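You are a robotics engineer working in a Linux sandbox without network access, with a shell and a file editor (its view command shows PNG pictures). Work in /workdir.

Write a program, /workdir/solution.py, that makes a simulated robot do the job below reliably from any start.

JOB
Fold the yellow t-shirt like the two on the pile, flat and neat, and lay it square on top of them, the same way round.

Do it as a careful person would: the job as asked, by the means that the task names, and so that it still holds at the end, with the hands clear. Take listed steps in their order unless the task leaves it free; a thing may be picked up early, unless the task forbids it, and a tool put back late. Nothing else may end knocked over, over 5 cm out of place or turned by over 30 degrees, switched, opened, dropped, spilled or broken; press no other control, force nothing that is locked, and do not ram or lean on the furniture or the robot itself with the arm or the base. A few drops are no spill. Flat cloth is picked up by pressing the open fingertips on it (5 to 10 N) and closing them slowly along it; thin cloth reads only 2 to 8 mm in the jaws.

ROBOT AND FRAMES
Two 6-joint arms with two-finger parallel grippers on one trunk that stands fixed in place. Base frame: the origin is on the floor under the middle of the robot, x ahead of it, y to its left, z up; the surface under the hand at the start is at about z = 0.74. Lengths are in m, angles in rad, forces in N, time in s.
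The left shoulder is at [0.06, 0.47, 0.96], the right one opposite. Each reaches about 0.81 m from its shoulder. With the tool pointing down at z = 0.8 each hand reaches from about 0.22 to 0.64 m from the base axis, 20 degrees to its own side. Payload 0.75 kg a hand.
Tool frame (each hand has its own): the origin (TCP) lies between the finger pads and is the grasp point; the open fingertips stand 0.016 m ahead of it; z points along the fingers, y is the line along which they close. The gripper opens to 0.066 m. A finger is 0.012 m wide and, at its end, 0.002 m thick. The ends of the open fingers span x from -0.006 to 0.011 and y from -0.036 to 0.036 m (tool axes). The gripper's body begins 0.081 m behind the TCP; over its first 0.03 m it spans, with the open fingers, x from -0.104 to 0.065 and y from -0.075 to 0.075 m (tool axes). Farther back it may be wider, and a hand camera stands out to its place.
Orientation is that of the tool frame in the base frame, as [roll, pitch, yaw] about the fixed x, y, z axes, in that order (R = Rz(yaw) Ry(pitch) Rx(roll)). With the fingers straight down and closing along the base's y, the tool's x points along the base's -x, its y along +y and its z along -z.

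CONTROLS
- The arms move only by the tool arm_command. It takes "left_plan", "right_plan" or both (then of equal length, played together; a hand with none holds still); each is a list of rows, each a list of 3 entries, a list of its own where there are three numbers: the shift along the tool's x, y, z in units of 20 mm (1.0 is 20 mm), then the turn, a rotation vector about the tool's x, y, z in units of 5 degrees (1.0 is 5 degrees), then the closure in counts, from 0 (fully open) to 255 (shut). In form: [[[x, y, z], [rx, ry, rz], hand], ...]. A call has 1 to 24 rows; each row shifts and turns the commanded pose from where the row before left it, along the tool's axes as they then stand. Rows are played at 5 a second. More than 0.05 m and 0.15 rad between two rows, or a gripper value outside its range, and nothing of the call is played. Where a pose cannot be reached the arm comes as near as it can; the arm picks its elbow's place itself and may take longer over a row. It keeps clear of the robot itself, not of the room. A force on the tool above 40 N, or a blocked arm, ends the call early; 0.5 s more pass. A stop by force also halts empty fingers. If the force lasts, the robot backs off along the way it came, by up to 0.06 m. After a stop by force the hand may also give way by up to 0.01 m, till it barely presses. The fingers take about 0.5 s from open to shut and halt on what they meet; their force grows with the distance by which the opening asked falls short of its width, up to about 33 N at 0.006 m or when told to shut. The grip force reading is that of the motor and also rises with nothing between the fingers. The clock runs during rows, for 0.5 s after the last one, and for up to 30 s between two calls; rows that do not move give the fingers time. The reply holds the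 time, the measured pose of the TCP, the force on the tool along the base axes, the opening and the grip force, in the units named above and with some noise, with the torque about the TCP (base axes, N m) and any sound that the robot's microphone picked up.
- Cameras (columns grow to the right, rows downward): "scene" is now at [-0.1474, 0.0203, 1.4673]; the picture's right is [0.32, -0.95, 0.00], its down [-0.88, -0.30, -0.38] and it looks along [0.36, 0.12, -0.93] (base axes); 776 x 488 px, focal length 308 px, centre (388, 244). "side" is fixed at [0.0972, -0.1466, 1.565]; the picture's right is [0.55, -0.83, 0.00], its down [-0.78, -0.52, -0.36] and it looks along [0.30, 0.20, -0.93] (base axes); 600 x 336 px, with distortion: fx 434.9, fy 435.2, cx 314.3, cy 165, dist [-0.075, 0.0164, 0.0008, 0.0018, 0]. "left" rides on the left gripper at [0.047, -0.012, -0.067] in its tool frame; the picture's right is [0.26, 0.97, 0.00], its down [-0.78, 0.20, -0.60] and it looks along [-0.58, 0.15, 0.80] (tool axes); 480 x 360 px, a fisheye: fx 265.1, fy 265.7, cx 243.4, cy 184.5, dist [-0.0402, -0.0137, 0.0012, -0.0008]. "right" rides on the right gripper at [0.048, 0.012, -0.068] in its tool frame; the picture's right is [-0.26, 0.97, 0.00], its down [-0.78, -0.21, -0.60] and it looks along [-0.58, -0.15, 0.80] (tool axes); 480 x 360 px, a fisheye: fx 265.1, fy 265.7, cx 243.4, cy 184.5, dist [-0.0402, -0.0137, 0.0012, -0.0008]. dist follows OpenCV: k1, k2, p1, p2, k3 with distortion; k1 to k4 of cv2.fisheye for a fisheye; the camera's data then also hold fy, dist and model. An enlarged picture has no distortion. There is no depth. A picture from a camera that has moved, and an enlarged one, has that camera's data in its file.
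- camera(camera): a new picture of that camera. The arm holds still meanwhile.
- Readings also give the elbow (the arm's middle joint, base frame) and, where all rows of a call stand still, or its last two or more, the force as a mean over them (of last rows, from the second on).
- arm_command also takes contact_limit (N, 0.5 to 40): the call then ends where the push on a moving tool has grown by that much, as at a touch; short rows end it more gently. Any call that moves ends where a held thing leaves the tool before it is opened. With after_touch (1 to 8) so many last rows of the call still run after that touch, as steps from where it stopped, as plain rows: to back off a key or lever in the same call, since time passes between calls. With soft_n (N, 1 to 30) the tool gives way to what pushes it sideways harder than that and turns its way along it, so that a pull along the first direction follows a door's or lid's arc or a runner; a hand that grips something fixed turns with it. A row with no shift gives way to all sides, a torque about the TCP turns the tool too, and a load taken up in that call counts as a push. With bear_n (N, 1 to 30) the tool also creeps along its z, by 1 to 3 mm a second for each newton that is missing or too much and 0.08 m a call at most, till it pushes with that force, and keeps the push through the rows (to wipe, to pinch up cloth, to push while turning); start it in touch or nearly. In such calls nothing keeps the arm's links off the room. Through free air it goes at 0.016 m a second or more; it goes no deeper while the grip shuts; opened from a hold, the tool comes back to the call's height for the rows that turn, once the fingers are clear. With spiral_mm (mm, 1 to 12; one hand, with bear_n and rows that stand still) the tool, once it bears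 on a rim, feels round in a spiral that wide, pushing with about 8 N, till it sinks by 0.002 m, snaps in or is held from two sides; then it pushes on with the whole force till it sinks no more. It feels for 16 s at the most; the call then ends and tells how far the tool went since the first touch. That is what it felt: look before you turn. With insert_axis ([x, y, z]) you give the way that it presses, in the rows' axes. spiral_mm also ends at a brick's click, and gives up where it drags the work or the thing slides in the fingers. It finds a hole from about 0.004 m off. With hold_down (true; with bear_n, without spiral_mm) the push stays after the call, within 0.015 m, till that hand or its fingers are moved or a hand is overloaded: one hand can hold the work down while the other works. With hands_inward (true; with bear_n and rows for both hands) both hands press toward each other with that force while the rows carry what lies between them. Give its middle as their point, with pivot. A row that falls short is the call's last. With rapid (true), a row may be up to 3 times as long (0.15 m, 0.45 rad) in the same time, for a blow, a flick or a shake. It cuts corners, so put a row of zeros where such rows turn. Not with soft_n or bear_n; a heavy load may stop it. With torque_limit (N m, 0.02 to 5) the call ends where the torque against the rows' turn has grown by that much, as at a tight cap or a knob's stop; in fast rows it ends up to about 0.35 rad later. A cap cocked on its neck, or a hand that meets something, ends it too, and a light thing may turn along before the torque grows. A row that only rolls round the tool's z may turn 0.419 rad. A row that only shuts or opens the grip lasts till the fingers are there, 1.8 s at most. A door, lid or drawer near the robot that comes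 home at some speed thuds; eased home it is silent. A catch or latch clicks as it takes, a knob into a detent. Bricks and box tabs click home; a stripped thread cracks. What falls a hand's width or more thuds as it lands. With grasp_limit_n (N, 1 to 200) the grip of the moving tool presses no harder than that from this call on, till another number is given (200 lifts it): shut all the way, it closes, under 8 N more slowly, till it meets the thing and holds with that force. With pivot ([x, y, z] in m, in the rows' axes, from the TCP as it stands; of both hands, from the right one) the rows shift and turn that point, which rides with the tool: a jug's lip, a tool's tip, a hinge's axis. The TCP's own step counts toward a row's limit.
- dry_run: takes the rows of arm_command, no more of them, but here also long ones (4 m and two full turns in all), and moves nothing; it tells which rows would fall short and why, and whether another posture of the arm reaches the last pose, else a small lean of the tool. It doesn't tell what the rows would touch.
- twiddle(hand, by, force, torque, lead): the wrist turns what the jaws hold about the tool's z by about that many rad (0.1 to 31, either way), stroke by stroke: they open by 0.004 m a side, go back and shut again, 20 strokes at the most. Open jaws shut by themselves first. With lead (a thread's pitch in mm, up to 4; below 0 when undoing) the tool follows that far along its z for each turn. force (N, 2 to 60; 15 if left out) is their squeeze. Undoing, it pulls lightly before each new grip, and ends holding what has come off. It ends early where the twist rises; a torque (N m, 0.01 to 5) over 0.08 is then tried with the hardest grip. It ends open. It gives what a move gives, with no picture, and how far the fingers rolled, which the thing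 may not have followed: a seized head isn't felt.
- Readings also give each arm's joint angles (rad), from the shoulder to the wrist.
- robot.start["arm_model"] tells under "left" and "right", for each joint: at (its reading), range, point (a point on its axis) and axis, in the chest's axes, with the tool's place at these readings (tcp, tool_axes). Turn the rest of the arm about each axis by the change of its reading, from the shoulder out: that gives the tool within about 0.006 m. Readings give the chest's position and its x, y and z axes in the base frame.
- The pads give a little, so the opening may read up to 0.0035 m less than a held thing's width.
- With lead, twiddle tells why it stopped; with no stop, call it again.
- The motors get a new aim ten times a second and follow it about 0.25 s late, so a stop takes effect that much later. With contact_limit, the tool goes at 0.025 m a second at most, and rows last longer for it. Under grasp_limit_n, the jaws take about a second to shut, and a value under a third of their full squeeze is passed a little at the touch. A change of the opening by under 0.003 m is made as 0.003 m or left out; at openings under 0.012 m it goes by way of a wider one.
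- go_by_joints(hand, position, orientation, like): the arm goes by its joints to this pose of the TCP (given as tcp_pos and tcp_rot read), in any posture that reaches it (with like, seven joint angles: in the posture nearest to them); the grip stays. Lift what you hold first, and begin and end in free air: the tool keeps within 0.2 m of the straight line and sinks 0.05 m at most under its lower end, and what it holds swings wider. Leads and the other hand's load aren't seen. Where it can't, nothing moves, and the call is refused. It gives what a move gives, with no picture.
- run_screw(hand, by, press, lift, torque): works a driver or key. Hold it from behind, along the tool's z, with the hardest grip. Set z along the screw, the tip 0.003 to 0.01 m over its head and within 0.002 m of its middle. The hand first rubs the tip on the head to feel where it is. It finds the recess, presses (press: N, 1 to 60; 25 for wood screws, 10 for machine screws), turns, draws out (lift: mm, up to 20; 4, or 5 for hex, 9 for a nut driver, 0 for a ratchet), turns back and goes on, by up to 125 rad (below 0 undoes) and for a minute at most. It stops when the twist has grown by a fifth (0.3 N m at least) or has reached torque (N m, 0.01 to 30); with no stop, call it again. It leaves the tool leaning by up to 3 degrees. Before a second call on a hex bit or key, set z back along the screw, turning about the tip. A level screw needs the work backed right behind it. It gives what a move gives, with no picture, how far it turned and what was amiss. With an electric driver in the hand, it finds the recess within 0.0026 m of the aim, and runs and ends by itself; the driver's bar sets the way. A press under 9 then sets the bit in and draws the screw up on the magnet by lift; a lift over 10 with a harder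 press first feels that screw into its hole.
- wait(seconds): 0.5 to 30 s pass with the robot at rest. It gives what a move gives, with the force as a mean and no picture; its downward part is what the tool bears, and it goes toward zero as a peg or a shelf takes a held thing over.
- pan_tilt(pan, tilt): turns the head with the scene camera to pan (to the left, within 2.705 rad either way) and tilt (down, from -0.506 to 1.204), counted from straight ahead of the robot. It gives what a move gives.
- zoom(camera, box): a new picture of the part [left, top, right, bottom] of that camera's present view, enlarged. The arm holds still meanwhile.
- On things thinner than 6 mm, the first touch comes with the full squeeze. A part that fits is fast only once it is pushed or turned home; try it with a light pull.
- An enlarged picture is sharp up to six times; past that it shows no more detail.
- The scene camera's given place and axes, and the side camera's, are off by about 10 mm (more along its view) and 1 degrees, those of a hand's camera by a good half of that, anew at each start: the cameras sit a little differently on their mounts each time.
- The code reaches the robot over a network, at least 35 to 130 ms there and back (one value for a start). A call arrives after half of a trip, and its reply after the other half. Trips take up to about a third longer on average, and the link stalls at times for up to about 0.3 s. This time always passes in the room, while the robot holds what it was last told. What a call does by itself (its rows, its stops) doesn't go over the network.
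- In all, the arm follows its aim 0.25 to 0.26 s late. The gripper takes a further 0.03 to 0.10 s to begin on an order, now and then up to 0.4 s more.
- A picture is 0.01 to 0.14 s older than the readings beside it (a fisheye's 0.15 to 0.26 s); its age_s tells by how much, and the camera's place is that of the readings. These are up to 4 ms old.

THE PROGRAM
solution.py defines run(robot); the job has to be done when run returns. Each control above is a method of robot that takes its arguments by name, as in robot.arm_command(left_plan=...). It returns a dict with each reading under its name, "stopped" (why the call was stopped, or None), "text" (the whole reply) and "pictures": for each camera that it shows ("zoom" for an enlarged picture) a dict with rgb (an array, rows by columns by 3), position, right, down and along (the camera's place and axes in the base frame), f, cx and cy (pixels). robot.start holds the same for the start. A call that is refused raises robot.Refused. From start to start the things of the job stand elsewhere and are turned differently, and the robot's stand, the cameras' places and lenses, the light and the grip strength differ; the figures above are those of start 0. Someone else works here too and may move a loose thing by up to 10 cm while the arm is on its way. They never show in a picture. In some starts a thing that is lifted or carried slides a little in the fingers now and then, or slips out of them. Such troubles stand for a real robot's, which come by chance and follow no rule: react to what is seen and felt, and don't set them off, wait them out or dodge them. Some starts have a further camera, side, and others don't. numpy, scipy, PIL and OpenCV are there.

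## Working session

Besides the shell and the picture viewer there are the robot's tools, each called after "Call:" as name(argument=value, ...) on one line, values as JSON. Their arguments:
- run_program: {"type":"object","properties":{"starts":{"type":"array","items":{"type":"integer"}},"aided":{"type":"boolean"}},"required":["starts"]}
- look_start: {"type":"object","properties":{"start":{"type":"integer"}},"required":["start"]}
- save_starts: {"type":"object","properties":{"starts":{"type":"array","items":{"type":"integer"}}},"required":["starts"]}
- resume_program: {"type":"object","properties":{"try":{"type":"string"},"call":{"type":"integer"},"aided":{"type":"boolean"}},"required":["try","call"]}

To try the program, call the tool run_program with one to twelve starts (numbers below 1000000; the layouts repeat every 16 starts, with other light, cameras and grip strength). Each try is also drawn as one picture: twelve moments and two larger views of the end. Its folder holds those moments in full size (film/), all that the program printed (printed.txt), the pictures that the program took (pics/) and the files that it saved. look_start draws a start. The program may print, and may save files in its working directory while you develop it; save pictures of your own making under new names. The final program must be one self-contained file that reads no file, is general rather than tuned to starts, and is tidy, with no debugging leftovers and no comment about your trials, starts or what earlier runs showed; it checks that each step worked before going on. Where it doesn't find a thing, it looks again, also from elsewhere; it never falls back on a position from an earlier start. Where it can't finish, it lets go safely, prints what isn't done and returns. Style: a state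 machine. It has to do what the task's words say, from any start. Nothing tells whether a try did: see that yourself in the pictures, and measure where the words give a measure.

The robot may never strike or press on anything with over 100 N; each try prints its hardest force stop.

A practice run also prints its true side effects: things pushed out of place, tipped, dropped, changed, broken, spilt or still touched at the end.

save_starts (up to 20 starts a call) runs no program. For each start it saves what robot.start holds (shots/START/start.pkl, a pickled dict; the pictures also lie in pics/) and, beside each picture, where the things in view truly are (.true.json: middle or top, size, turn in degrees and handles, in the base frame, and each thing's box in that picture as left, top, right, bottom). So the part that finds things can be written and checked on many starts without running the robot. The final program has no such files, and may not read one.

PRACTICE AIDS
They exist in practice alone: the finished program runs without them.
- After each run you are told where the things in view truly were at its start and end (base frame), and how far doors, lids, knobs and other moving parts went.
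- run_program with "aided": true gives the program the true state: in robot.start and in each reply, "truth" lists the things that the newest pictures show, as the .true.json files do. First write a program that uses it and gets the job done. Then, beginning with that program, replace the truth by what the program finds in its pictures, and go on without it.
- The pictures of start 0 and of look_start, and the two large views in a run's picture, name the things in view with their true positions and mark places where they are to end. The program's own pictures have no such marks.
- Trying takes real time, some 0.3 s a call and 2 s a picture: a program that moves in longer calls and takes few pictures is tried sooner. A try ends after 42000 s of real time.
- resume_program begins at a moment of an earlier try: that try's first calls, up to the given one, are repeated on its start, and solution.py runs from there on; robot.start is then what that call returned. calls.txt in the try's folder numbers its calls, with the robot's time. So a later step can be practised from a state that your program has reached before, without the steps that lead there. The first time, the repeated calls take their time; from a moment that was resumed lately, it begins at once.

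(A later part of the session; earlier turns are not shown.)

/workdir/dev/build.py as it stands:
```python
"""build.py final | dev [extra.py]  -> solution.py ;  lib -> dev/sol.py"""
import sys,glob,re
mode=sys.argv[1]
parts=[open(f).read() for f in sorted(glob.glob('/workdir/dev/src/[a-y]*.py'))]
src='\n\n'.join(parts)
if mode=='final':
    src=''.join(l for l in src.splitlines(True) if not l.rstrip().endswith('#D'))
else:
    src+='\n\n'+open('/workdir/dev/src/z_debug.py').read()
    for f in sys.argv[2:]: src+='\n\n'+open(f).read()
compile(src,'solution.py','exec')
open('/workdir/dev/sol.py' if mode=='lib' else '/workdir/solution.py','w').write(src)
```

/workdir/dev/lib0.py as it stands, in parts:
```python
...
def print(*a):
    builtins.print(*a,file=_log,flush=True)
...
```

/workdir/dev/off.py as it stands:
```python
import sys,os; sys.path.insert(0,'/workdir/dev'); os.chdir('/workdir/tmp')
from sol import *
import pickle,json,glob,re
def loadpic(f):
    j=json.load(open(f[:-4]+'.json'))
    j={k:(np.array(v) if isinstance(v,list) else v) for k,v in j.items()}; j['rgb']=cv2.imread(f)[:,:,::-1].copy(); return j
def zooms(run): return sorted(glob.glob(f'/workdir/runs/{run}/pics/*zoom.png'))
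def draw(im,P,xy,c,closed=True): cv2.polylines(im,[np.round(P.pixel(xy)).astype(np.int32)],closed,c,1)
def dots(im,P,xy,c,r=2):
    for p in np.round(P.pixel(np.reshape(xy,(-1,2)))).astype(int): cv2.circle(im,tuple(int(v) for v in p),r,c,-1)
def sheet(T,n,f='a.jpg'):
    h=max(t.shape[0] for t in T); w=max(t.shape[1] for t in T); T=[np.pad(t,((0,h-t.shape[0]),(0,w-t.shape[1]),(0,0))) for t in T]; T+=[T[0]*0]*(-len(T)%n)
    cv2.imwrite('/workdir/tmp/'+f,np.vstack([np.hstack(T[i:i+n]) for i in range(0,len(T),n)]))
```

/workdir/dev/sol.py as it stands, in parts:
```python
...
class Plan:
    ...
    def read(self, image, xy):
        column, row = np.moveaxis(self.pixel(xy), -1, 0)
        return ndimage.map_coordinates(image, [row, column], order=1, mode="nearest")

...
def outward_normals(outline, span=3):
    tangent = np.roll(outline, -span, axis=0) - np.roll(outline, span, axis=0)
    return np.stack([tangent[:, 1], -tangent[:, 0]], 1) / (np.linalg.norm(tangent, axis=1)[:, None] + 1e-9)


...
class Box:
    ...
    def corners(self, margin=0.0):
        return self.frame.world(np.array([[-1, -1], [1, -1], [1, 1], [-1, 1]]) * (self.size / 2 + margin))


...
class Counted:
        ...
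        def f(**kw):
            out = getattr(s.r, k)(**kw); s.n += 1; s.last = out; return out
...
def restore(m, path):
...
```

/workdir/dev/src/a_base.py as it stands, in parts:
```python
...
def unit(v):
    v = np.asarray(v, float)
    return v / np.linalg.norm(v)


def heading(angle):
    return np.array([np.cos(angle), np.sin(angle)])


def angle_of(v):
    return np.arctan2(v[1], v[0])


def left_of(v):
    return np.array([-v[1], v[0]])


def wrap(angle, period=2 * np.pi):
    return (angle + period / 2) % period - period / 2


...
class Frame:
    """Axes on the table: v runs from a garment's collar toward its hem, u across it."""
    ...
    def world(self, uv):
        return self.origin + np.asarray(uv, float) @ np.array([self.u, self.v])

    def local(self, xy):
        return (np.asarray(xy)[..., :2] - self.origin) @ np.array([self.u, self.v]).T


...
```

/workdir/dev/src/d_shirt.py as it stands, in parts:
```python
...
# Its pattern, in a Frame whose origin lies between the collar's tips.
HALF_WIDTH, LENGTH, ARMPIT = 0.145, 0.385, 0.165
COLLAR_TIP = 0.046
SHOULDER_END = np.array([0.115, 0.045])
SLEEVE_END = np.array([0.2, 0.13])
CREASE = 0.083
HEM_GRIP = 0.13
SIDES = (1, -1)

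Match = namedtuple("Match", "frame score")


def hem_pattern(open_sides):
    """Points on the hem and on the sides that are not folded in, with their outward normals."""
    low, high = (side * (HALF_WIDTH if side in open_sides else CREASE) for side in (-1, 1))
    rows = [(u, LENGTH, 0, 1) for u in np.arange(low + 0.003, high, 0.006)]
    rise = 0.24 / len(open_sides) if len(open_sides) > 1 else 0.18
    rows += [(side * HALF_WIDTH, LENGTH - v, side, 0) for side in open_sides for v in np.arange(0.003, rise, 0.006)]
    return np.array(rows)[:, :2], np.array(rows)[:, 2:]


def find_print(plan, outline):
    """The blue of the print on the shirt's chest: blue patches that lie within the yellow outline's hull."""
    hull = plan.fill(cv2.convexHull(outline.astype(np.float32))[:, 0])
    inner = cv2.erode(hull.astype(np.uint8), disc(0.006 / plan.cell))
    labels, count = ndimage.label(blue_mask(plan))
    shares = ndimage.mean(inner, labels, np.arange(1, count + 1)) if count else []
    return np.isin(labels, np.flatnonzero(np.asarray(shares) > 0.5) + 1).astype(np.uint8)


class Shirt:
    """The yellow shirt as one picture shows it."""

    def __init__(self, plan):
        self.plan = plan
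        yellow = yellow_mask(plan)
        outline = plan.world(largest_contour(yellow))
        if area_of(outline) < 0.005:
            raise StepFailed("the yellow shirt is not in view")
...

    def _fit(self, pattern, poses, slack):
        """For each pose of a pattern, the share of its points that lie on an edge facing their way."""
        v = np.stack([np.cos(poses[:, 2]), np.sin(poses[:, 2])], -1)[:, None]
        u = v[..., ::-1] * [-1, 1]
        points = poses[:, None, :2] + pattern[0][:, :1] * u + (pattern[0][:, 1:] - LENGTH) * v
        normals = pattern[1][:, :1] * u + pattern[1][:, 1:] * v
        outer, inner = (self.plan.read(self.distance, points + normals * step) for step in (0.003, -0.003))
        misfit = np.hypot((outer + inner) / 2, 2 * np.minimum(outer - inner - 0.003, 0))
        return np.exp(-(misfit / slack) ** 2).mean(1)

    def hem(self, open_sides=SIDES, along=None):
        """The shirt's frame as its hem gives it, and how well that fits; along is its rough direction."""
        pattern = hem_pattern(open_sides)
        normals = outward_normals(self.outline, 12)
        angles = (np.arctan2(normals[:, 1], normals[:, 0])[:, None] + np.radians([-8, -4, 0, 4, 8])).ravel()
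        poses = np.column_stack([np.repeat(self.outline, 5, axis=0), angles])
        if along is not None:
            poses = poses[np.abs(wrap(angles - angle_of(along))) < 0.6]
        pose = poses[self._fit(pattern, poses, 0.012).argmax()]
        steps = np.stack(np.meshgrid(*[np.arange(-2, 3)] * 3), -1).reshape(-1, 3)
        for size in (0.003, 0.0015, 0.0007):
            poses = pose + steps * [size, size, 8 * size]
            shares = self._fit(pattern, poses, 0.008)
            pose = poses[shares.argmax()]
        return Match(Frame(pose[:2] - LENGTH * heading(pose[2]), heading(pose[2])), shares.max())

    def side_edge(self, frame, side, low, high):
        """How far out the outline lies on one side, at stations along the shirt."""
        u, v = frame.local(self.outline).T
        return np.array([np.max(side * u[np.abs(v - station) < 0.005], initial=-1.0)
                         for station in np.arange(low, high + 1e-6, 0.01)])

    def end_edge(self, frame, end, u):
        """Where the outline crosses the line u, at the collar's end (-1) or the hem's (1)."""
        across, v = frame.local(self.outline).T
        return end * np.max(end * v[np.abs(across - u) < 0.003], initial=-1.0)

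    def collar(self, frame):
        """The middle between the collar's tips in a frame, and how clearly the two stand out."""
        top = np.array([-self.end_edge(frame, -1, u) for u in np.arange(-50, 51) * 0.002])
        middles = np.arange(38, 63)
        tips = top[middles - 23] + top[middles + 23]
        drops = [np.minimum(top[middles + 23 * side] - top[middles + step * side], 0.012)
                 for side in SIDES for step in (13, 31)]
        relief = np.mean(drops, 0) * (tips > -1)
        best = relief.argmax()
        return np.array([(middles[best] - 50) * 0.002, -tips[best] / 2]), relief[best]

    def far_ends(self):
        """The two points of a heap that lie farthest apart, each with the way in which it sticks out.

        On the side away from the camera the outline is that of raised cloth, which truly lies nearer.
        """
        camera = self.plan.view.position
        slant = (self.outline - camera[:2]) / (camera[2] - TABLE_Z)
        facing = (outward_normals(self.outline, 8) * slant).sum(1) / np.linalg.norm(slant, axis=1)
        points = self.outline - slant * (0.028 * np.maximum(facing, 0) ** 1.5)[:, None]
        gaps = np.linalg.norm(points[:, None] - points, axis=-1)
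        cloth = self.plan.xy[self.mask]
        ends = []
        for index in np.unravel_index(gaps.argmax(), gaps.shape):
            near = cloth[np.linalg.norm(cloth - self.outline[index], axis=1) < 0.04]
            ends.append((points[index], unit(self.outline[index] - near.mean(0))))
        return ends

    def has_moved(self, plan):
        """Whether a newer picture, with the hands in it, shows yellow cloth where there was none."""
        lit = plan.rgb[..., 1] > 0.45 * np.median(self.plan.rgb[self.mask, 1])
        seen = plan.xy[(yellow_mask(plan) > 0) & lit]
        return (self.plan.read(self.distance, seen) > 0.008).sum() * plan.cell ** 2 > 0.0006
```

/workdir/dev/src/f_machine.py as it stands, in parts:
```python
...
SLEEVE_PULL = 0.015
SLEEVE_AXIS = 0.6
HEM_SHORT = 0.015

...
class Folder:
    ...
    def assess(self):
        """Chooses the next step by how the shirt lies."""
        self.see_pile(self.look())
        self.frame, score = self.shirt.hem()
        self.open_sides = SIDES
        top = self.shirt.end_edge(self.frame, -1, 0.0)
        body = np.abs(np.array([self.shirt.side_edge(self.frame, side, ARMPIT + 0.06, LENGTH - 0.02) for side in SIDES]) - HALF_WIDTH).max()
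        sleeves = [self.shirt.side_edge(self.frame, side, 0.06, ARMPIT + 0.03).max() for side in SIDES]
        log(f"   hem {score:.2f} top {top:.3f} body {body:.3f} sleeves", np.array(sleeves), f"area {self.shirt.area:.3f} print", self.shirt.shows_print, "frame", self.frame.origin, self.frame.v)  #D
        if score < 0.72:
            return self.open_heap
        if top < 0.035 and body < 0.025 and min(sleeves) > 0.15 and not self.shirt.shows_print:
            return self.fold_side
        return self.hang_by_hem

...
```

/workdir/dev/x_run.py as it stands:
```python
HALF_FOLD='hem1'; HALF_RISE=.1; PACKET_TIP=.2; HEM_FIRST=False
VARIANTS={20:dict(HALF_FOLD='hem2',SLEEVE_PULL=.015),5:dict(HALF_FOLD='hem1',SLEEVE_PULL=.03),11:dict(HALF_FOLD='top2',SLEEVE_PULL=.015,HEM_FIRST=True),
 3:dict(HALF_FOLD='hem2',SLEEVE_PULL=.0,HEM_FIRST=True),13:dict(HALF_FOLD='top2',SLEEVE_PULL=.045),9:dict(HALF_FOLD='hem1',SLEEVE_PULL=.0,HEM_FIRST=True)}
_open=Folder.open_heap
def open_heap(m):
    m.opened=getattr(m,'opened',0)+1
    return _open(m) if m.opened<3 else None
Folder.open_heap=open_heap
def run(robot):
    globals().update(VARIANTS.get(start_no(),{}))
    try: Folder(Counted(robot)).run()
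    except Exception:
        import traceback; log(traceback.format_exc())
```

```bash
cd /workdir; cat >> dev/off.py <<'E'
def ck(run,n):
    m=object.__new__(Folder); m.robot=None; restore(m,f'/workdir/runs/{run}/ck{n:03d}.pkl'); return m
def cks(run): return [int(f[-7:-4]) for f in sorted(glob.glob(f'/workdir/runs/{run}/ck*.pkl'))]
E
cat > tmp/t8.py <<'E'
import sys; sys.path.insert(0,'/workdir/dev')
from off import *
for run,n in(('012_start9',38),('012_start3',66),('012_start5',38),('011_start3',40)):
    m=ck(run,n); p=m.frame.local(m.shirt.outline); a=cv2.approxPolyDP((p*1000).astype(np.float32),3,True)[:,0]; print(run,np.round(a).astype(int).tolist())
E
python3 tmp/t8.py
```

```text
012_start9 [[138, 385], [135, 317], [141, 163], [144, 158], [181, 167], [198, 126], [219, 97], [211, 85], [175, 71], [140, 49], [49, 12], [38, 1], [-3, 4], [-49, -4], [-64, 10], [-144, 45], [-219, 98], [-220, 106], [-207, 112], [-181, 165], [-154, 155], [-141, 156], [-141, 377], [-136, 384]]
012_start3 [[145, 386], [147, 381], [139, 365], [145, 162], [150, 160], [187, 165], [199, 128], [211, 104], [220, 97], [219, 88], [206, 80], [161, 66], [152, 67], [137, 54], [43, -4], [26, 3], [-39, -1], [-50, -6], [-153, 54], [-166, 71], [-171, 112], [-189, 135], [-190, 150], [-182, 161], [-147, 165], [-143, 368], [-131, 394], [-123, 397], [-87, 383]]
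012_start5 [[124, 384], [121, 352], [128, 254], [129, 161], [132, 158], [170, 166], [205, 102], [196, 94], [179, 90], [138, 60], [45, 14], [29, 0], [19, 5], [-61, 1], [-68, 16], [-102, 41], [-127, 95], [-157, 87], [-173, 93], [-162, 119], [-163, 142], [-132, 157], [-144, 248], [-143, 382], [-10, 386]]
011_start3 [[-78, 388], [-40, 383], [115, 384], [130, 375], [146, 309], [147, 193], [164, 196], [170, 179], [207, 154], [218, 141], [179, 88], [147, 56], [54, 20], [39, 33], [-16, 21], [-28, 6], [-124, 40], [-171, 65], [-209, 94], [-208, 102], [-186, 126], [-163, 165], [-127, 152], [-124, 256], [-119, 282]]
```

```bash
cd /workdir; python3 - <<'E'
p='/workdir/dev/src/d_shirt.py'; s=open(p).read()
def between(a,b,new):
    global s
    i=s.index(a); j=s.index(b,i); s=s[:i]+new+s[j:]
between('HALF_WIDTH, LENGTH, ARMPIT','def find_print','''HALF_WIDTH, LENGTH, ARMPIT = 0.145, 0.385, 0.16
COLLAR_TIP = 0.046
SHOULDER_END = np.array([0.115, 0.04])
SLEEVE_END = np.array([0.2, 0.13])
UPPER_HALF = np.array([[0.0, 0.004], [COLLAR_TIP, -0.002], [0.06, 0.011], [0.14, 0.048], [0.22, 0.097], [0.182, 0.166]])
CREASE = 0.088
HEM_GRIP = 0.127
SIDES = (1, -1)

Match = namedtuple("Match", "frame score")


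def pattern_of(corners):
    """Points along a line of corners that has the cloth on its right, with their outward normals."""
    points, normals = [], []
    for start, end in zip(corners, corners[1:]):
        way = np.subtract(end, start)
        count = max(round(np.linalg.norm(way) / 0.008), 1)
        points += [start + way * (i + 0.5) / count for i in range(count)]
        normals += [left_of(unit(way))] * count
    return np.array(points), np.array(normals)


def hem_pattern(open_sides):
    """The hem, and the lower part of those sides that are not folded in."""
    rise = 0.24 / len(open_sides) if len(open_sides) > 1 else 0.18
    ends = [[(side * HALF_WIDTH, LENGTH - rise), (side * HALF_WIDTH, LENGTH)] if side in open_sides
            else [(side * (CREASE - 0.01), LENGTH)] for side in (-1, 1)]
    return pattern_of(ends[0] + ends[1][::-1])


def upper_pattern():
    """The cuffs, the shoulders and the collar."""
    return pattern_of(np.vstack([UPPER_HALF[:0:-1], UPPER_HALF * [-1, 1]]))


''')
between('    def _fit(','    def side_edge','''    def _fit(self, pattern, poses, slack):
        """For each pose of a pattern, the share of its points that lie on an edge facing their way."""
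        v = np.stack([np.cos(poses[:, 2]), np.sin(poses[:, 2])], -1)[:, None]
        u = v[..., ::-1] * [-1, 1]
        points = poses[:, None, :2] + pattern[0][:, :1] * u + pattern[0][:, 1:] * v
        normals = pattern[1][:, :1] * u + pattern[1][:, 1:] * v
        outer, inner = (self.plan.read(self.distance, points + normals * step) for step in (0.003, -0.003))
        misfit = np.hypot((outer + inner) / 2, 2 * np.minimum(outer - inner - 0.003, 0))
        return np.exp(-(misfit / slack) ** 2).mean(1)

    def match(self, pattern, along=None):
        """The frame in which a pattern fits the outline best; along is its rough direction, if known."""
        middle = pattern[0].mean(0)
        pattern = (pattern[0] - middle, pattern[1])
        normals = outward_normals(self.outline, 8)[::2]
        poses = []
        for point, normal in zip(pattern[0][::3], pattern[1][::3]):
            angles = np.arctan2(normals[:, 1], normals[:, 0]) - angle_of(normal[::-1])
            v = heading(angles).T
            poses.append(np.column_stack([self.outline[::2] - point[0] * v[:, ::-1] * [-1, 1] - point[1] * v, angles]))
        poses = np.vstack(poses)
        if along is not None:
            poses = poses[np.abs(wrap(poses[:, 2] - angle_of(along))) < 0.6]
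        steps = np.stack(np.meshgrid(*[np.arange(-2, 3)] * 3), -1).reshape(-1, 3)
        matches = []
        for pose in poses[np.argsort(-self._fit(pattern, poses, 0.012))[:12]]:
            for size in (0.004, 0.002, 0.0007):
                tried = pose + steps * [size, size, 8 * size]
                shares = self._fit(pattern, tried, 0.008)
                pose = tried[shares.argmax()]
            frame = Frame(pose[:2], heading(pose[2]))
            matches.append(Match(Frame(frame.world(-middle), frame.v), shares.max()))
        return max(matches, key=lambda match: match.score)

''')
between('    def collar(','    def far_ends','')
between('        cloth = self.plan.xy[self.mask]\n        ends = []','    def has_moved','''        return [(points[i], self.way_out(self.outline[i])) for i in np.unravel_index(gaps.argmax(), gaps.shape)]

    def way_out(self, end):
        """The way in which the cloth sticks out at a point of its outline."""
        cloth = self.plan.xy[self.mask]
        return unit(end - cloth[np.linalg.norm(cloth - end, axis=1) < 0.04].mean(0))

    def sleeve_end(self, frame, side):
        """The middle of what lies farthest out along one sleeve."""
        points = frame.local(self.outline)
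        extent = points @ [side * np.cos(SLEEVE_AXIS), np.sin(SLEEVE_AXIS)] - (points[:, 1] > ARMPIT + 0.05)
        extent -= 3 * np.maximum(HALF_WIDTH + 0.01 - side * points[:, 0], 0)
        near = np.linalg.norm(points - points[extent.argmax()], axis=1) < 0.07
        return frame.world(points[near & (extent > extent.max() - 0.008)].mean(0))

''')
s=s.replace('CREASE = 0.088','SLEEVE_AXIS = 0.5\nCREASE = 0.088')
open(p,'w').write(s)
p='/workdir/dev/src/f_machine.py'; s=open(p).read(); s=s.replace('SLEEVE_AXIS = 0.6\n',''); open(p,'w').write(s)
E
python3 dev/build.py lib dev/x_run.py; cat > tmp/t9.py <<'E'
import sys,time; sys.path.insert(0,'/workdir/dev')
from off import *
T=[]
for run in sorted(os.path.basename(d) for d in glob.glob('/workdir/runs/01[12]_*')):
    last=None
    for n in cks(run):
        m=ck(run,n)
        if m.state_name not in('open_heap','hang_by_hem','hang_by_shoulders') or n in(12,) and run[-1]!='3': continue
        if last is not None and abs(last-m.shirt.area)<.004: continue
        last=m.shirt.area
        S=Shirt(m.shirt.plan); t=time.time(); h=S.match(hem_pattern(SIDES)); u=S.match(upper_pattern()); t=time.time()-t
        im=S.plan.rgb[:,:,::-1].copy(); dots(im,S.plan,h.frame.world(hem_pattern(SIDES)[0]),(255,0,0),2); dots(im,S.plan,u.frame.world(upper_pattern()[0]),(0,0,255),2)
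        for sd in SIDES: dots(im,S.plan,S.sleeve_end(u.frame,sd),(0,255,0),7)
        im=cv2.resize(im,(195,195),interpolation=cv2.INTER_AREA); cv2.putText(im,f'{run[2:3]}_{run[9:]}/{n} h{h.score:.2f} u{u.score:.2f}',(2,12),0,.4,(255,255,255),1); T.append(im)
print(len(T),t); sheet(T,8)
E
python3 tmp/t9.py
```

```text
30 0.38657236099243164
```

View /workdir/tmp/a.jpg

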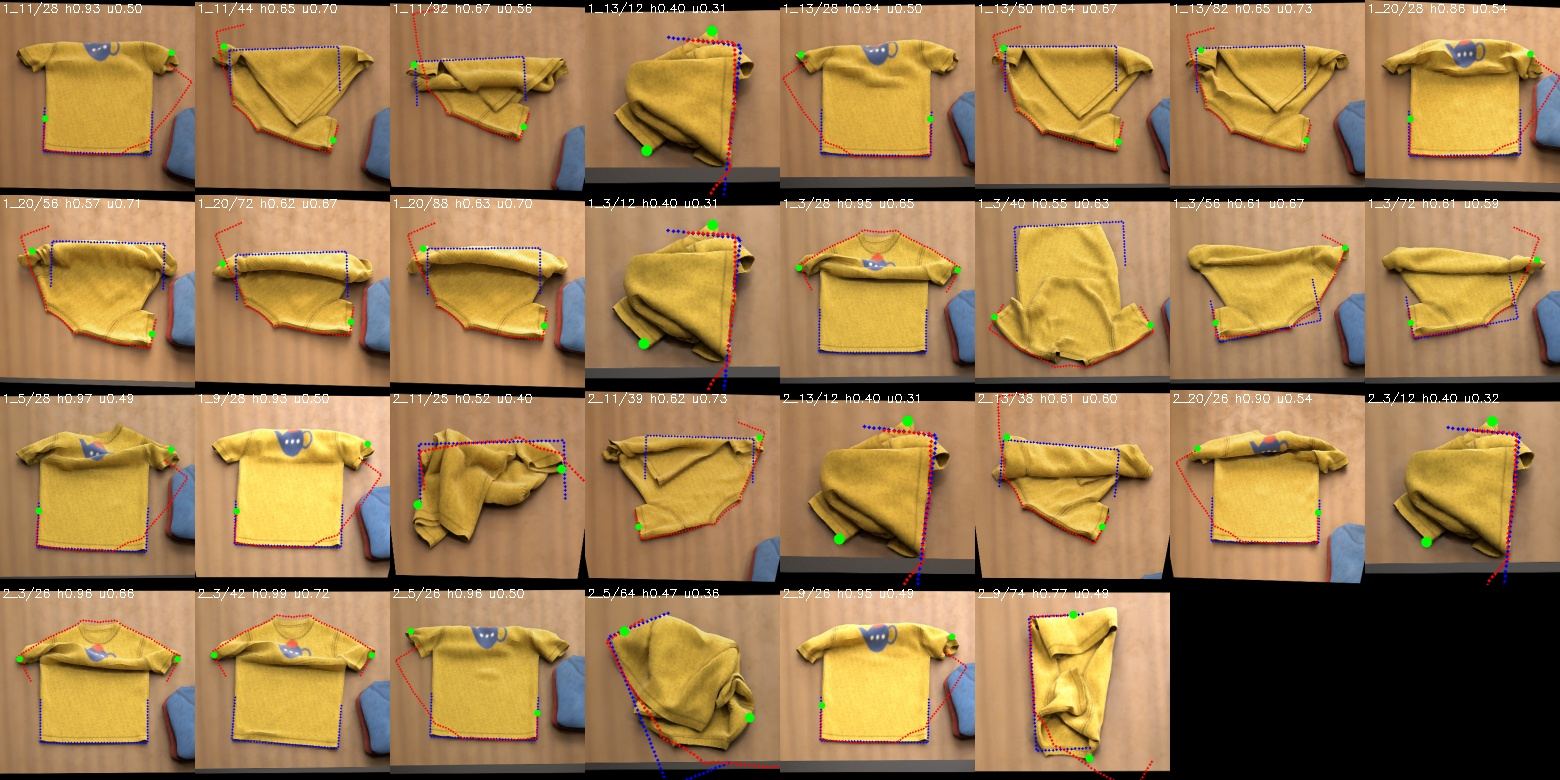

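```bash
cd /workdir; wc -l dev/src/*; cat dev/x_run.py
```

```text
  252 dev/src/a_base.py
   97 dev/src/b_camera.py
  110 dev/src/c_scene.py
  145 dev/src/d_shirt.py
  115 dev/src/e_plan.py
  348 dev/src/f_machine.py
   51 dev/src/z_debug.py
 1118 total
HALF_FOLD='hem1'; HALF_RISE=.1; PACKET_TIP=.2; HEM_FIRST=False
VARIANTS={20:dict(HALF_FOLD='hem2',SLEEVE_PULL=.015),5:dict(HALF_FOLD='hem1',SLEEVE_PULL=.03),11:dict(HALF_FOLD='top2',SLEEVE_PULL=.015,HEM_FIRST=True),
 3:dict(HALF_FOLD='hem2',SLEEVE_PULL=.0,HEM_FIRST=True),13:dict(HALF_FOLD='top2',SLEEVE_PULL=.045),9:dict(HALF_FOLD='hem1',SLEEVE_PULL=.0,HEM_FIRST=True)}
_open=Folder.open_heap
def open_heap(m):
    m.opened=getattr(m,'opened',0)+1
    return _open(m) if m.opened<3 else None
Folder.open_heap=open_heap
def run(robot):
    globals().update(VARIANTS.get(start_no(),{}))
    try: Folder(Counted(robot)).run()
    except Exception:
        import traceback; log(traceback.format_exc())
```

```bash
cd /workdir; cat dev/src/a_base.py dev/src/b_camera.py
```

```text
"""Spread a crumpled t-shirt, fold it like the shirts on the pile and lay it on top of them.

The shirt is opened by hanging it from two far ends, then hung by its shoulders and laid face
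down. Both sleeves are folded in, which takes the sides along, and the collar end is folded over
the hem end. One hand then carries the packet by its fold to the pile. Each step starts from a
new picture, and each result is measured before the next step begins.
"""
import itertools
from collections import namedtuple

import cv2
import numpy as np
from scipy import ndimage
from scipy.optimize import least_squares
from scipy.spatial import cKDTree
from scipy.spatial.transform import Rotation

HANDS = ("left", "right")
UP = np.array([0.0, 0.0, 1.0])
TABLE_Z = 0.74
HEAD_TILT = 0.85
PILE_HEIGHT, PACKET_HEIGHT = 0.04, 0.02

# The robot.
SHOULDER = {"left": np.array([0.06, 0.47, 0.96]), "right": np.array([0.06, -0.47, 0.96])}
UPPER_ARM, FOREARM = 0.3058, 0.300
LOWEST_UPPER_ARM = np.radians(9.7)
FINGERTIP = np.array([0.002, 0.0, 0.016])       # from the TCP, tool axes
WRIST = np.array([-0.002, 0.0, -0.2157])        # from the fingertip, tool axes
FULL_OPENING = 0.066
DECK_X, DECK_Z = 0.175, 0.84                    # front edge and top of the robot's own deck
STEEPEST_PITCH = 0.8
# Outer points of a hand, from the fingertip in tool axes.
HAND_HULL = np.array([[x, y * side, z] for side in (-1, 1) for x, y, z in (
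    (0.018, 0.030, -0.040), (-0.018, 0.030, -0.040), (0.030, 0.045, -0.070), (-0.030, 0.045, -0.070),
    (0.035, 0.075, -0.097), (-0.035, 0.075, -0.097), (0.063, 0.020, -0.076), (0.040, 0.075, -0.130),
    (-0.080, 0.025, -0.100), (-0.125, 0.025, -0.105), (-0.125, 0.025, -0.150), (-0.045, 0.040, -0.216),
    (0.045, 0.040, -0.216))])


class StepFailed(Exception):
    """A step did not work; the state machine lets go and looks again."""


# ---------------------------------------------------------------- geometry

def unit(v):
    v = np.asarray(v, float)
    return v / np.linalg.norm(v)


def heading(angle):
    return np.array([np.cos(angle), np.sin(angle)])


def angle_of(v):
    return np.arctan2(v[1], v[0])


def left_of(v):
    return np.array([-v[1], v[0]])


def wrap(angle, period=2 * np.pi):
    return (angle + period / 2) % period - period / 2


def at(xy, height):
    """The point that lies so high over a place on the table."""
    return np.array([xy[0], xy[1], TABLE_Z + height])


def depth_in(polygon, points):
    """How far points lie inside a convex polygon (below zero: outside)."""
    edges = np.roll(polygon, -1, axis=0) - polygon
    normals = np.stack([-edges[:, 1], edges[:, 0]], 1) / np.linalg.norm(edges, axis=1)[:, None]
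    if (polygon.mean(0) - polygon[0]) @ normals[0] < 0:
        normals = -normals
    return (np.asarray(points)[..., :2] @ normals.T - (polygon * normals).sum(1)).min(-1)


class Frame:
    """Axes on the table: v runs from a garment's collar toward its hem, u across it."""

    def __init__(self, origin, along):
        self.origin = np.asarray(origin, float)
        self.v = unit(along)
        self.u = left_of(self.v)

    def world(self, uv):
        return self.origin + np.asarray(uv, float) @ np.array([self.u, self.v])

    def local(self, xy):
        return (np.asarray(xy)[..., :2] - self.origin) @ np.array([self.u, self.v]).T


# ---------------------------------------------------------------- reach

def tool_rotation(yaw, pitch=0.0):
    """Fingers down, closing across the heading yaw, and pitched to point along that heading."""
    return Rotation.from_euler("ZY", [yaw, np.pi - pitch])


def azimuth(hand, point):
    return angle_of(np.asarray(point)[:2] - SHOULDER[hand][:2])


def wrist_range(height):
    """How far from the shoulder's axis the wrist gets at a height over the shoulder."""
    straight = np.sqrt(np.maximum((UPPER_ARM + FOREARM - 0.005) ** 2 - height ** 2, 0))
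    drop = np.maximum(UPPER_ARM * np.sin(LOWEST_UPPER_ARM) - height, 0)
    bent = UPPER_ARM * np.cos(LOWEST_UPPER_ARM) + np.sqrt(np.maximum(FOREARM ** 2 - drop ** 2, 0))
    return np.minimum(straight, bent)


def reach_margin(hand, tip, rot):
    wrist = tip + rot.apply(WRIST) - SHOULDER[hand]
    return wrist_range(wrist[..., 2]) - np.hypot(wrist[..., 0], wrist[..., 1])


def longest_tilt(height):
    """The tool's tilt that reaches farthest with the hand still clear of the table."""
    return np.interp(height, [0.0, 0.02, 0.06, 0.15, 0.45], [STEEPEST_PITCH, 0.9, 1.05, 1.15, 1.5])


def best_margin(hand, xy, height):
    """The reach to spare at places over the table when the tool tilts as far as it may."""
    tilt = longest_tilt(height)
    wrist_height = TABLE_Z + height - WRIST[2] * np.cos(tilt) - SHOULDER[hand][2]
    limit = wrist_range(wrist_height) - WRIST[2] * np.sin(tilt)
    return limit - np.linalg.norm(np.asarray(xy) - SHOULDER[hand][:2], axis=-1)


def leaned(hand, tip, rot):
    """The orientation nearest to rot in which the hand reaches tip."""
    if reach_margin(hand, tip, rot) >= 0:
        return rot
    tilt = longest_tilt(tip[2] - TABLE_Z)
    goal = np.r_[heading(azimuth(hand, tip)) * np.sin(tilt), -np.cos(tilt)]
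    fingers = rot.apply(UP)
    turn = unit(np.cross(fingers, goal) + 1e-9) * np.arccos(np.clip(fingers @ goal, -1, 1))
    options = Rotation.from_rotvec(np.linspace(0, 1, 41)[:, None] * turn) * rot
    reached = np.flatnonzero(reach_margin(hand, tip, options) >= 0)
    if not len(reached):
        raise StepFailed(f"the {hand} hand cannot reach {np.round(tip, 3)}")
    return options[int(reached[0])]


def hand_points(tip, rot):
    return tip + rot.apply(HAND_HULL)


def depth_in_deck(points):
    return np.minimum(DECK_X + 0.008 - points[..., 0], DECK_Z + 0.008 - points[..., 2]).max(-1)


def off_deck(tip, rot):
    """The orientation nearest to rot in which the hand leans clear of the robot's deck."""
    for lean in np.arange(0, 0.7, 0.03):
        option = Rotation.from_rotvec([0, lean, 0]) * rot
        if depth_in_deck(hand_points(tip, option)) < 0:
            return option
    raise StepFailed("a hand would touch the robot's deck")


def hands_gap(first, second):
    """The free distance between two hands, each given as (tip, rot), along the line between them."""
    a, b = hand_points(*first), hand_points(*second)
    line = unit((b.mean(0) - a.mean(0)) * [1, 1, 0])
    return (b @ line).min() - (a @ line).max()


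# ---------------------------------------------------------------- arms

Waypoint = namedtuple("Waypoint", "tip rot opening", defaults=(None, None, None))


class Arms:
    """Moves both hands through fingertip waypoints and keeps track of what they were told."""

    def __init__(self, robot):
        self.robot = robot
        self.reading = robot.start
        self.offset = {hand: np.zeros(3) for hand in HANDS}
        self.aim = {hand: self.measured(hand) for hand in HANDS}

    def shift_readings(self, offsets):
        """Takes into account that the fingertips truly lie beside where they are read."""
        for hand, offset in offsets.items():
            self.offset[hand] = self.offset[hand] + np.r_[offset, 0.0]
            self.aim[hand] = self.aim[hand]._replace(tip=self.aim[hand].tip + np.r_[offset, 0.0])

    def measured(self, hand):
        rot = Rotation.from_euler("xyz", self.reading[f"{hand}_tcp_rot"])
        tip = np.array(self.reading[f"{hand}_tcp_pos"]) + rot.apply(FINGERTIP) + self.offset[hand]
        return Waypoint(tip, rot, self.reading[f"{hand}_opening"])

    def lag(self, hand):
        return self.measured(hand).tip - self.aim[hand].tip

    def move(self, routes, speed=0.24):
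        """Routes maps hands to equally many waypoints; what a waypoint leaves out is kept."""
        last = {hand: self.aim[hand] for hand in routes}
        steps = []
        for targets in zip(*routes.values()):
            goal = {hand: Waypoint(*(old if new is None else new for old, new in zip(last[hand], target)))
                    for hand, target in zip(routes, targets)}
            steps += self._between(last, goal, speed * 0.2)
            last = goal
        last = {hand: self.aim[hand] for hand in routes}
        rows = []
        for step in steps:
            goal = {hand: w._replace(rot=leaned(hand, w.tip - self.offset[hand], off_deck(w.tip, w.rot)))
                    for hand, w in step.items()}
            rows += self._between(last, goal, 0.0485)
            last = goal
        for first in range(0, len(rows), 24):
            self._play(rows[first:first + 24])

    @staticmethod
    def _between(start, goal, longest):
        turns = {hand: (start[hand].rot.inv() * goal[hand].rot).as_rotvec() for hand in goal}
        count = 1
        for hand, turn in turns.items():
            way = np.linalg.norm(goal[hand].tip - start[hand].tip)
            angle = np.linalg.norm(turn)
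            count = max(count, (way + 0.016 * angle) / 0.0495, way / longest - 1e-6, angle / 0.147)
        count = int(np.ceil(count))
        return [{hand: Waypoint(start[hand].tip + (goal[hand].tip - start[hand].tip) * share,
                                start[hand].rot * Rotation.from_rotvec(turn * share), goal[hand].opening)
                 for hand, turn in turns.items()} for share in np.arange(1, count + 1) / count]

    def _play(self, rows):
        plans = {}
        for hand in rows[0]:
            plan, old = [], self.aim[hand]
            for new in (row[hand] for row in rows):
                shift = new.tip - new.rot.apply(FINGERTIP) - old.tip + old.rot.apply(FINGERTIP)
                closure = np.clip(255 * (1 - new.opening / FULL_OPENING), 0, 255)
                plan.append([(old.rot.inv().apply(shift) / 0.02).tolist(),
                             ((old.rot.inv() * new.rot).as_rotvec() / np.radians(5)).tolist(), int(closure)])
                old = new
            plans[f"{hand}_plan"] = plan
        self.reading = self.robot.arm_command(**plans)
        self.aim.update(rows[-1])
        log_move(self, rows)  #D
        astray = any(np.linalg.norm(self.lag(hand)) > 0.05 for hand in rows[0])
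        if self.reading["stopped"] or "short by" in self.reading["text"] or astray:
            log("   TEXT", [l for l in self.reading["text"].splitlines() if not l.startswith(("left_", "right_", "chest", "head"))])  #D
            for hand in rows[0]:
                self.aim[hand] = self.measured(hand)._replace(opening=self.aim[hand].opening)
            raise StepFailed(self.reading["stopped"] or "a hand fell short of its way")
# ---------------------------------------------------------------- camera

class View:
    """A picture with its camera, whose place and axes carry the correction found for them."""

    def __init__(self, picture, correction=np.zeros(6)):
        self.picture = picture
        self.rgb = picture["rgb"]
        self.position = np.asarray(picture["position"]) + correction[:3]
        axes = np.array([picture["right"], picture["down"], picture["along"]], float)
        self.axes = Rotation.from_rotvec(correction[3:]).apply(axes)
        self.focal = picture["f"]
        self.centre = np.array([picture["cx"], picture["cy"]])

    def pixel(self, points):
        seen = (np.asarray(points) - self.position) @ self.axes.T
        return self.centre + self.focal * seen[..., :2] / seen[..., 2:]

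    def pixels_per_metre(self, point):
        return self.focal / ((point - self.position) @ self.axes[2])

    def ray(self, pixels):
        return self.axes[2] + (np.asarray(pixels) - self.centre) / self.focal @ self.axes[:2]

    def place(self, pixels, height):
        """Where pixels lie on the level that is so high over the table."""
        ray = self.ray(pixels)
        return self.position[:2] + ray[..., :2] * (TABLE_Z + height - self.position[2]) / ray[..., 2:]

    def sample(self, points):
        """The colours at a grid of points; black where the picture does not reach."""
        pixels = self.pixel(points).astype(np.float32)
        return cv2.remap(self.rgb, pixels[..., 0], pixels[..., 1], cv2.INTER_LINEAR)


class Plan:
    """A picture redrawn as seen from straight above, on one level over the table."""

    def __init__(self, view, centre, half, cell, height=0.005):
        self.view, self.centre, self.cell = view, np.asarray(centre, float), cell
        self.count = int(half / cell)
        steps = (self.count - np.arange(2 * self.count)) * cell
        self.xy = np.stack(np.meshgrid(centre[0] + steps, centre[1] + steps, indexing="ij"), -1)
        self.rgb = view.sample(np.dstack([self.xy, np.full(self.xy.shape[:2], TABLE_Z + height)]))

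    def world(self, pixels):
        return self.centre + (self.count - np.asarray(pixels)[..., ::-1]) * self.cell

    def pixel(self, xy):
        return (self.count - (np.asarray(xy)[..., :2] - self.centre) / self.cell)[..., ::-1]

    def read(self, image, xy):
        column, row = np.moveaxis(self.pixel(xy), -1, 0)
        return ndimage.map_coordinates(image, [row, column], order=1, mode="nearest")

    def fill(self, polygon):
        mask = np.zeros(self.xy.shape[:2], np.uint8)
        return cv2.fillPoly(mask, [np.round(self.pixel(polygon)).astype(np.int32)], 1) > 0


def find_fingertip(view, hand):
    """The pixel of the shut fingers' point, a dark wedge near where the hand is read; or None."""
    cell, reach, radius = 0.0005, 160, 50
    expected = view.pixel(hand.tip)
    ahead = unit(expected - view.pixel(hand.tip - 0.03 * hand.rot.apply(UP)))
    axes = np.array([ahead, left_of(ahead)]) * cell * view.pixels_per_metre(hand.tip)
    grid = np.stack(np.meshgrid(*[np.arange(-reach, reach + 1)] * 2), -1)
    pixels = (expected + grid @ axes).astype(np.float32)
    patch = cv2.remap(view.rgb, pixels[..., 0], pixels[..., 1], cv2.INTER_LINEAR, borderMode=cv2.BORDER_REPLICATE)
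    high, low = patch.max(2).astype(float), patch.min(2)
    dark = ((high < 0.55 * np.median(high[:, reach:])) & (high - low < 0.3 * high + 10)).astype(np.uint8)
    dark = cv2.morphologyEx(dark, cv2.MORPH_OPEN, np.ones((3, 3), np.uint8))
    dark = cv2.morphologyEx(dark, cv2.MORPH_CLOSE, np.ones((21, 21), np.uint8)).astype(np.float32)
    x, y = np.meshgrid(*[np.arange(-radius, radius + 1)] * 2)
    distance, bearing = np.hypot(x, y), np.degrees(np.abs(np.arctan2(y, x)))
    inside, around = (distance <= radius) & (bearing > 160), (distance <= radius) & (bearing < 135)
    weights = (inside / inside.sum() - 3 * around / around.sum()) / (0.5 + distance / radius)
    fit = cv2.filter2D(dark, -1, (weights / weights[inside].sum()).astype(np.float32))[radius:-radius, radius:-radius]
    if fit.max() < 0.75:
        return None
    best = grid[radius:-radius, radius:-radius].reshape(-1, 2)[fit.argmax()]
    point = grid[(np.linalg.norm(grid - best, axis=-1) < radius) & (dark > 0)]
    return expected + (point[point[:, 0] >= point[:, 0].max() - 3].mean(0) - [1, 0]) @ axes


def solve_camera(sightings):
    """The camera's correction and each hand's own offset, from (hand, tip, picture, pixel)."""
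    def misfit(x):
        errors = []
        for hand, tip, picture, pixel in sightings:
            view = View(picture, x[:6])
            offset = x[6:8] if hand == "left" else x[8:]
            errors += list((view.pixel(tip + np.r_[offset, 0]) - pixel) / view.pixels_per_metre(tip) / 0.002)
        return np.r_[errors, x[:3] / 0.012, x[3:6] / 0.02, x[6:] / 0.004]

    fit = least_squares(misfit, np.zeros(10), x_scale=0.01)
    return fit.x[:6], {"left": fit.x[6:8], "right": fit.x[8:]}, np.abs(fit.fun[:-10]).max(initial=0) * 0.002
```

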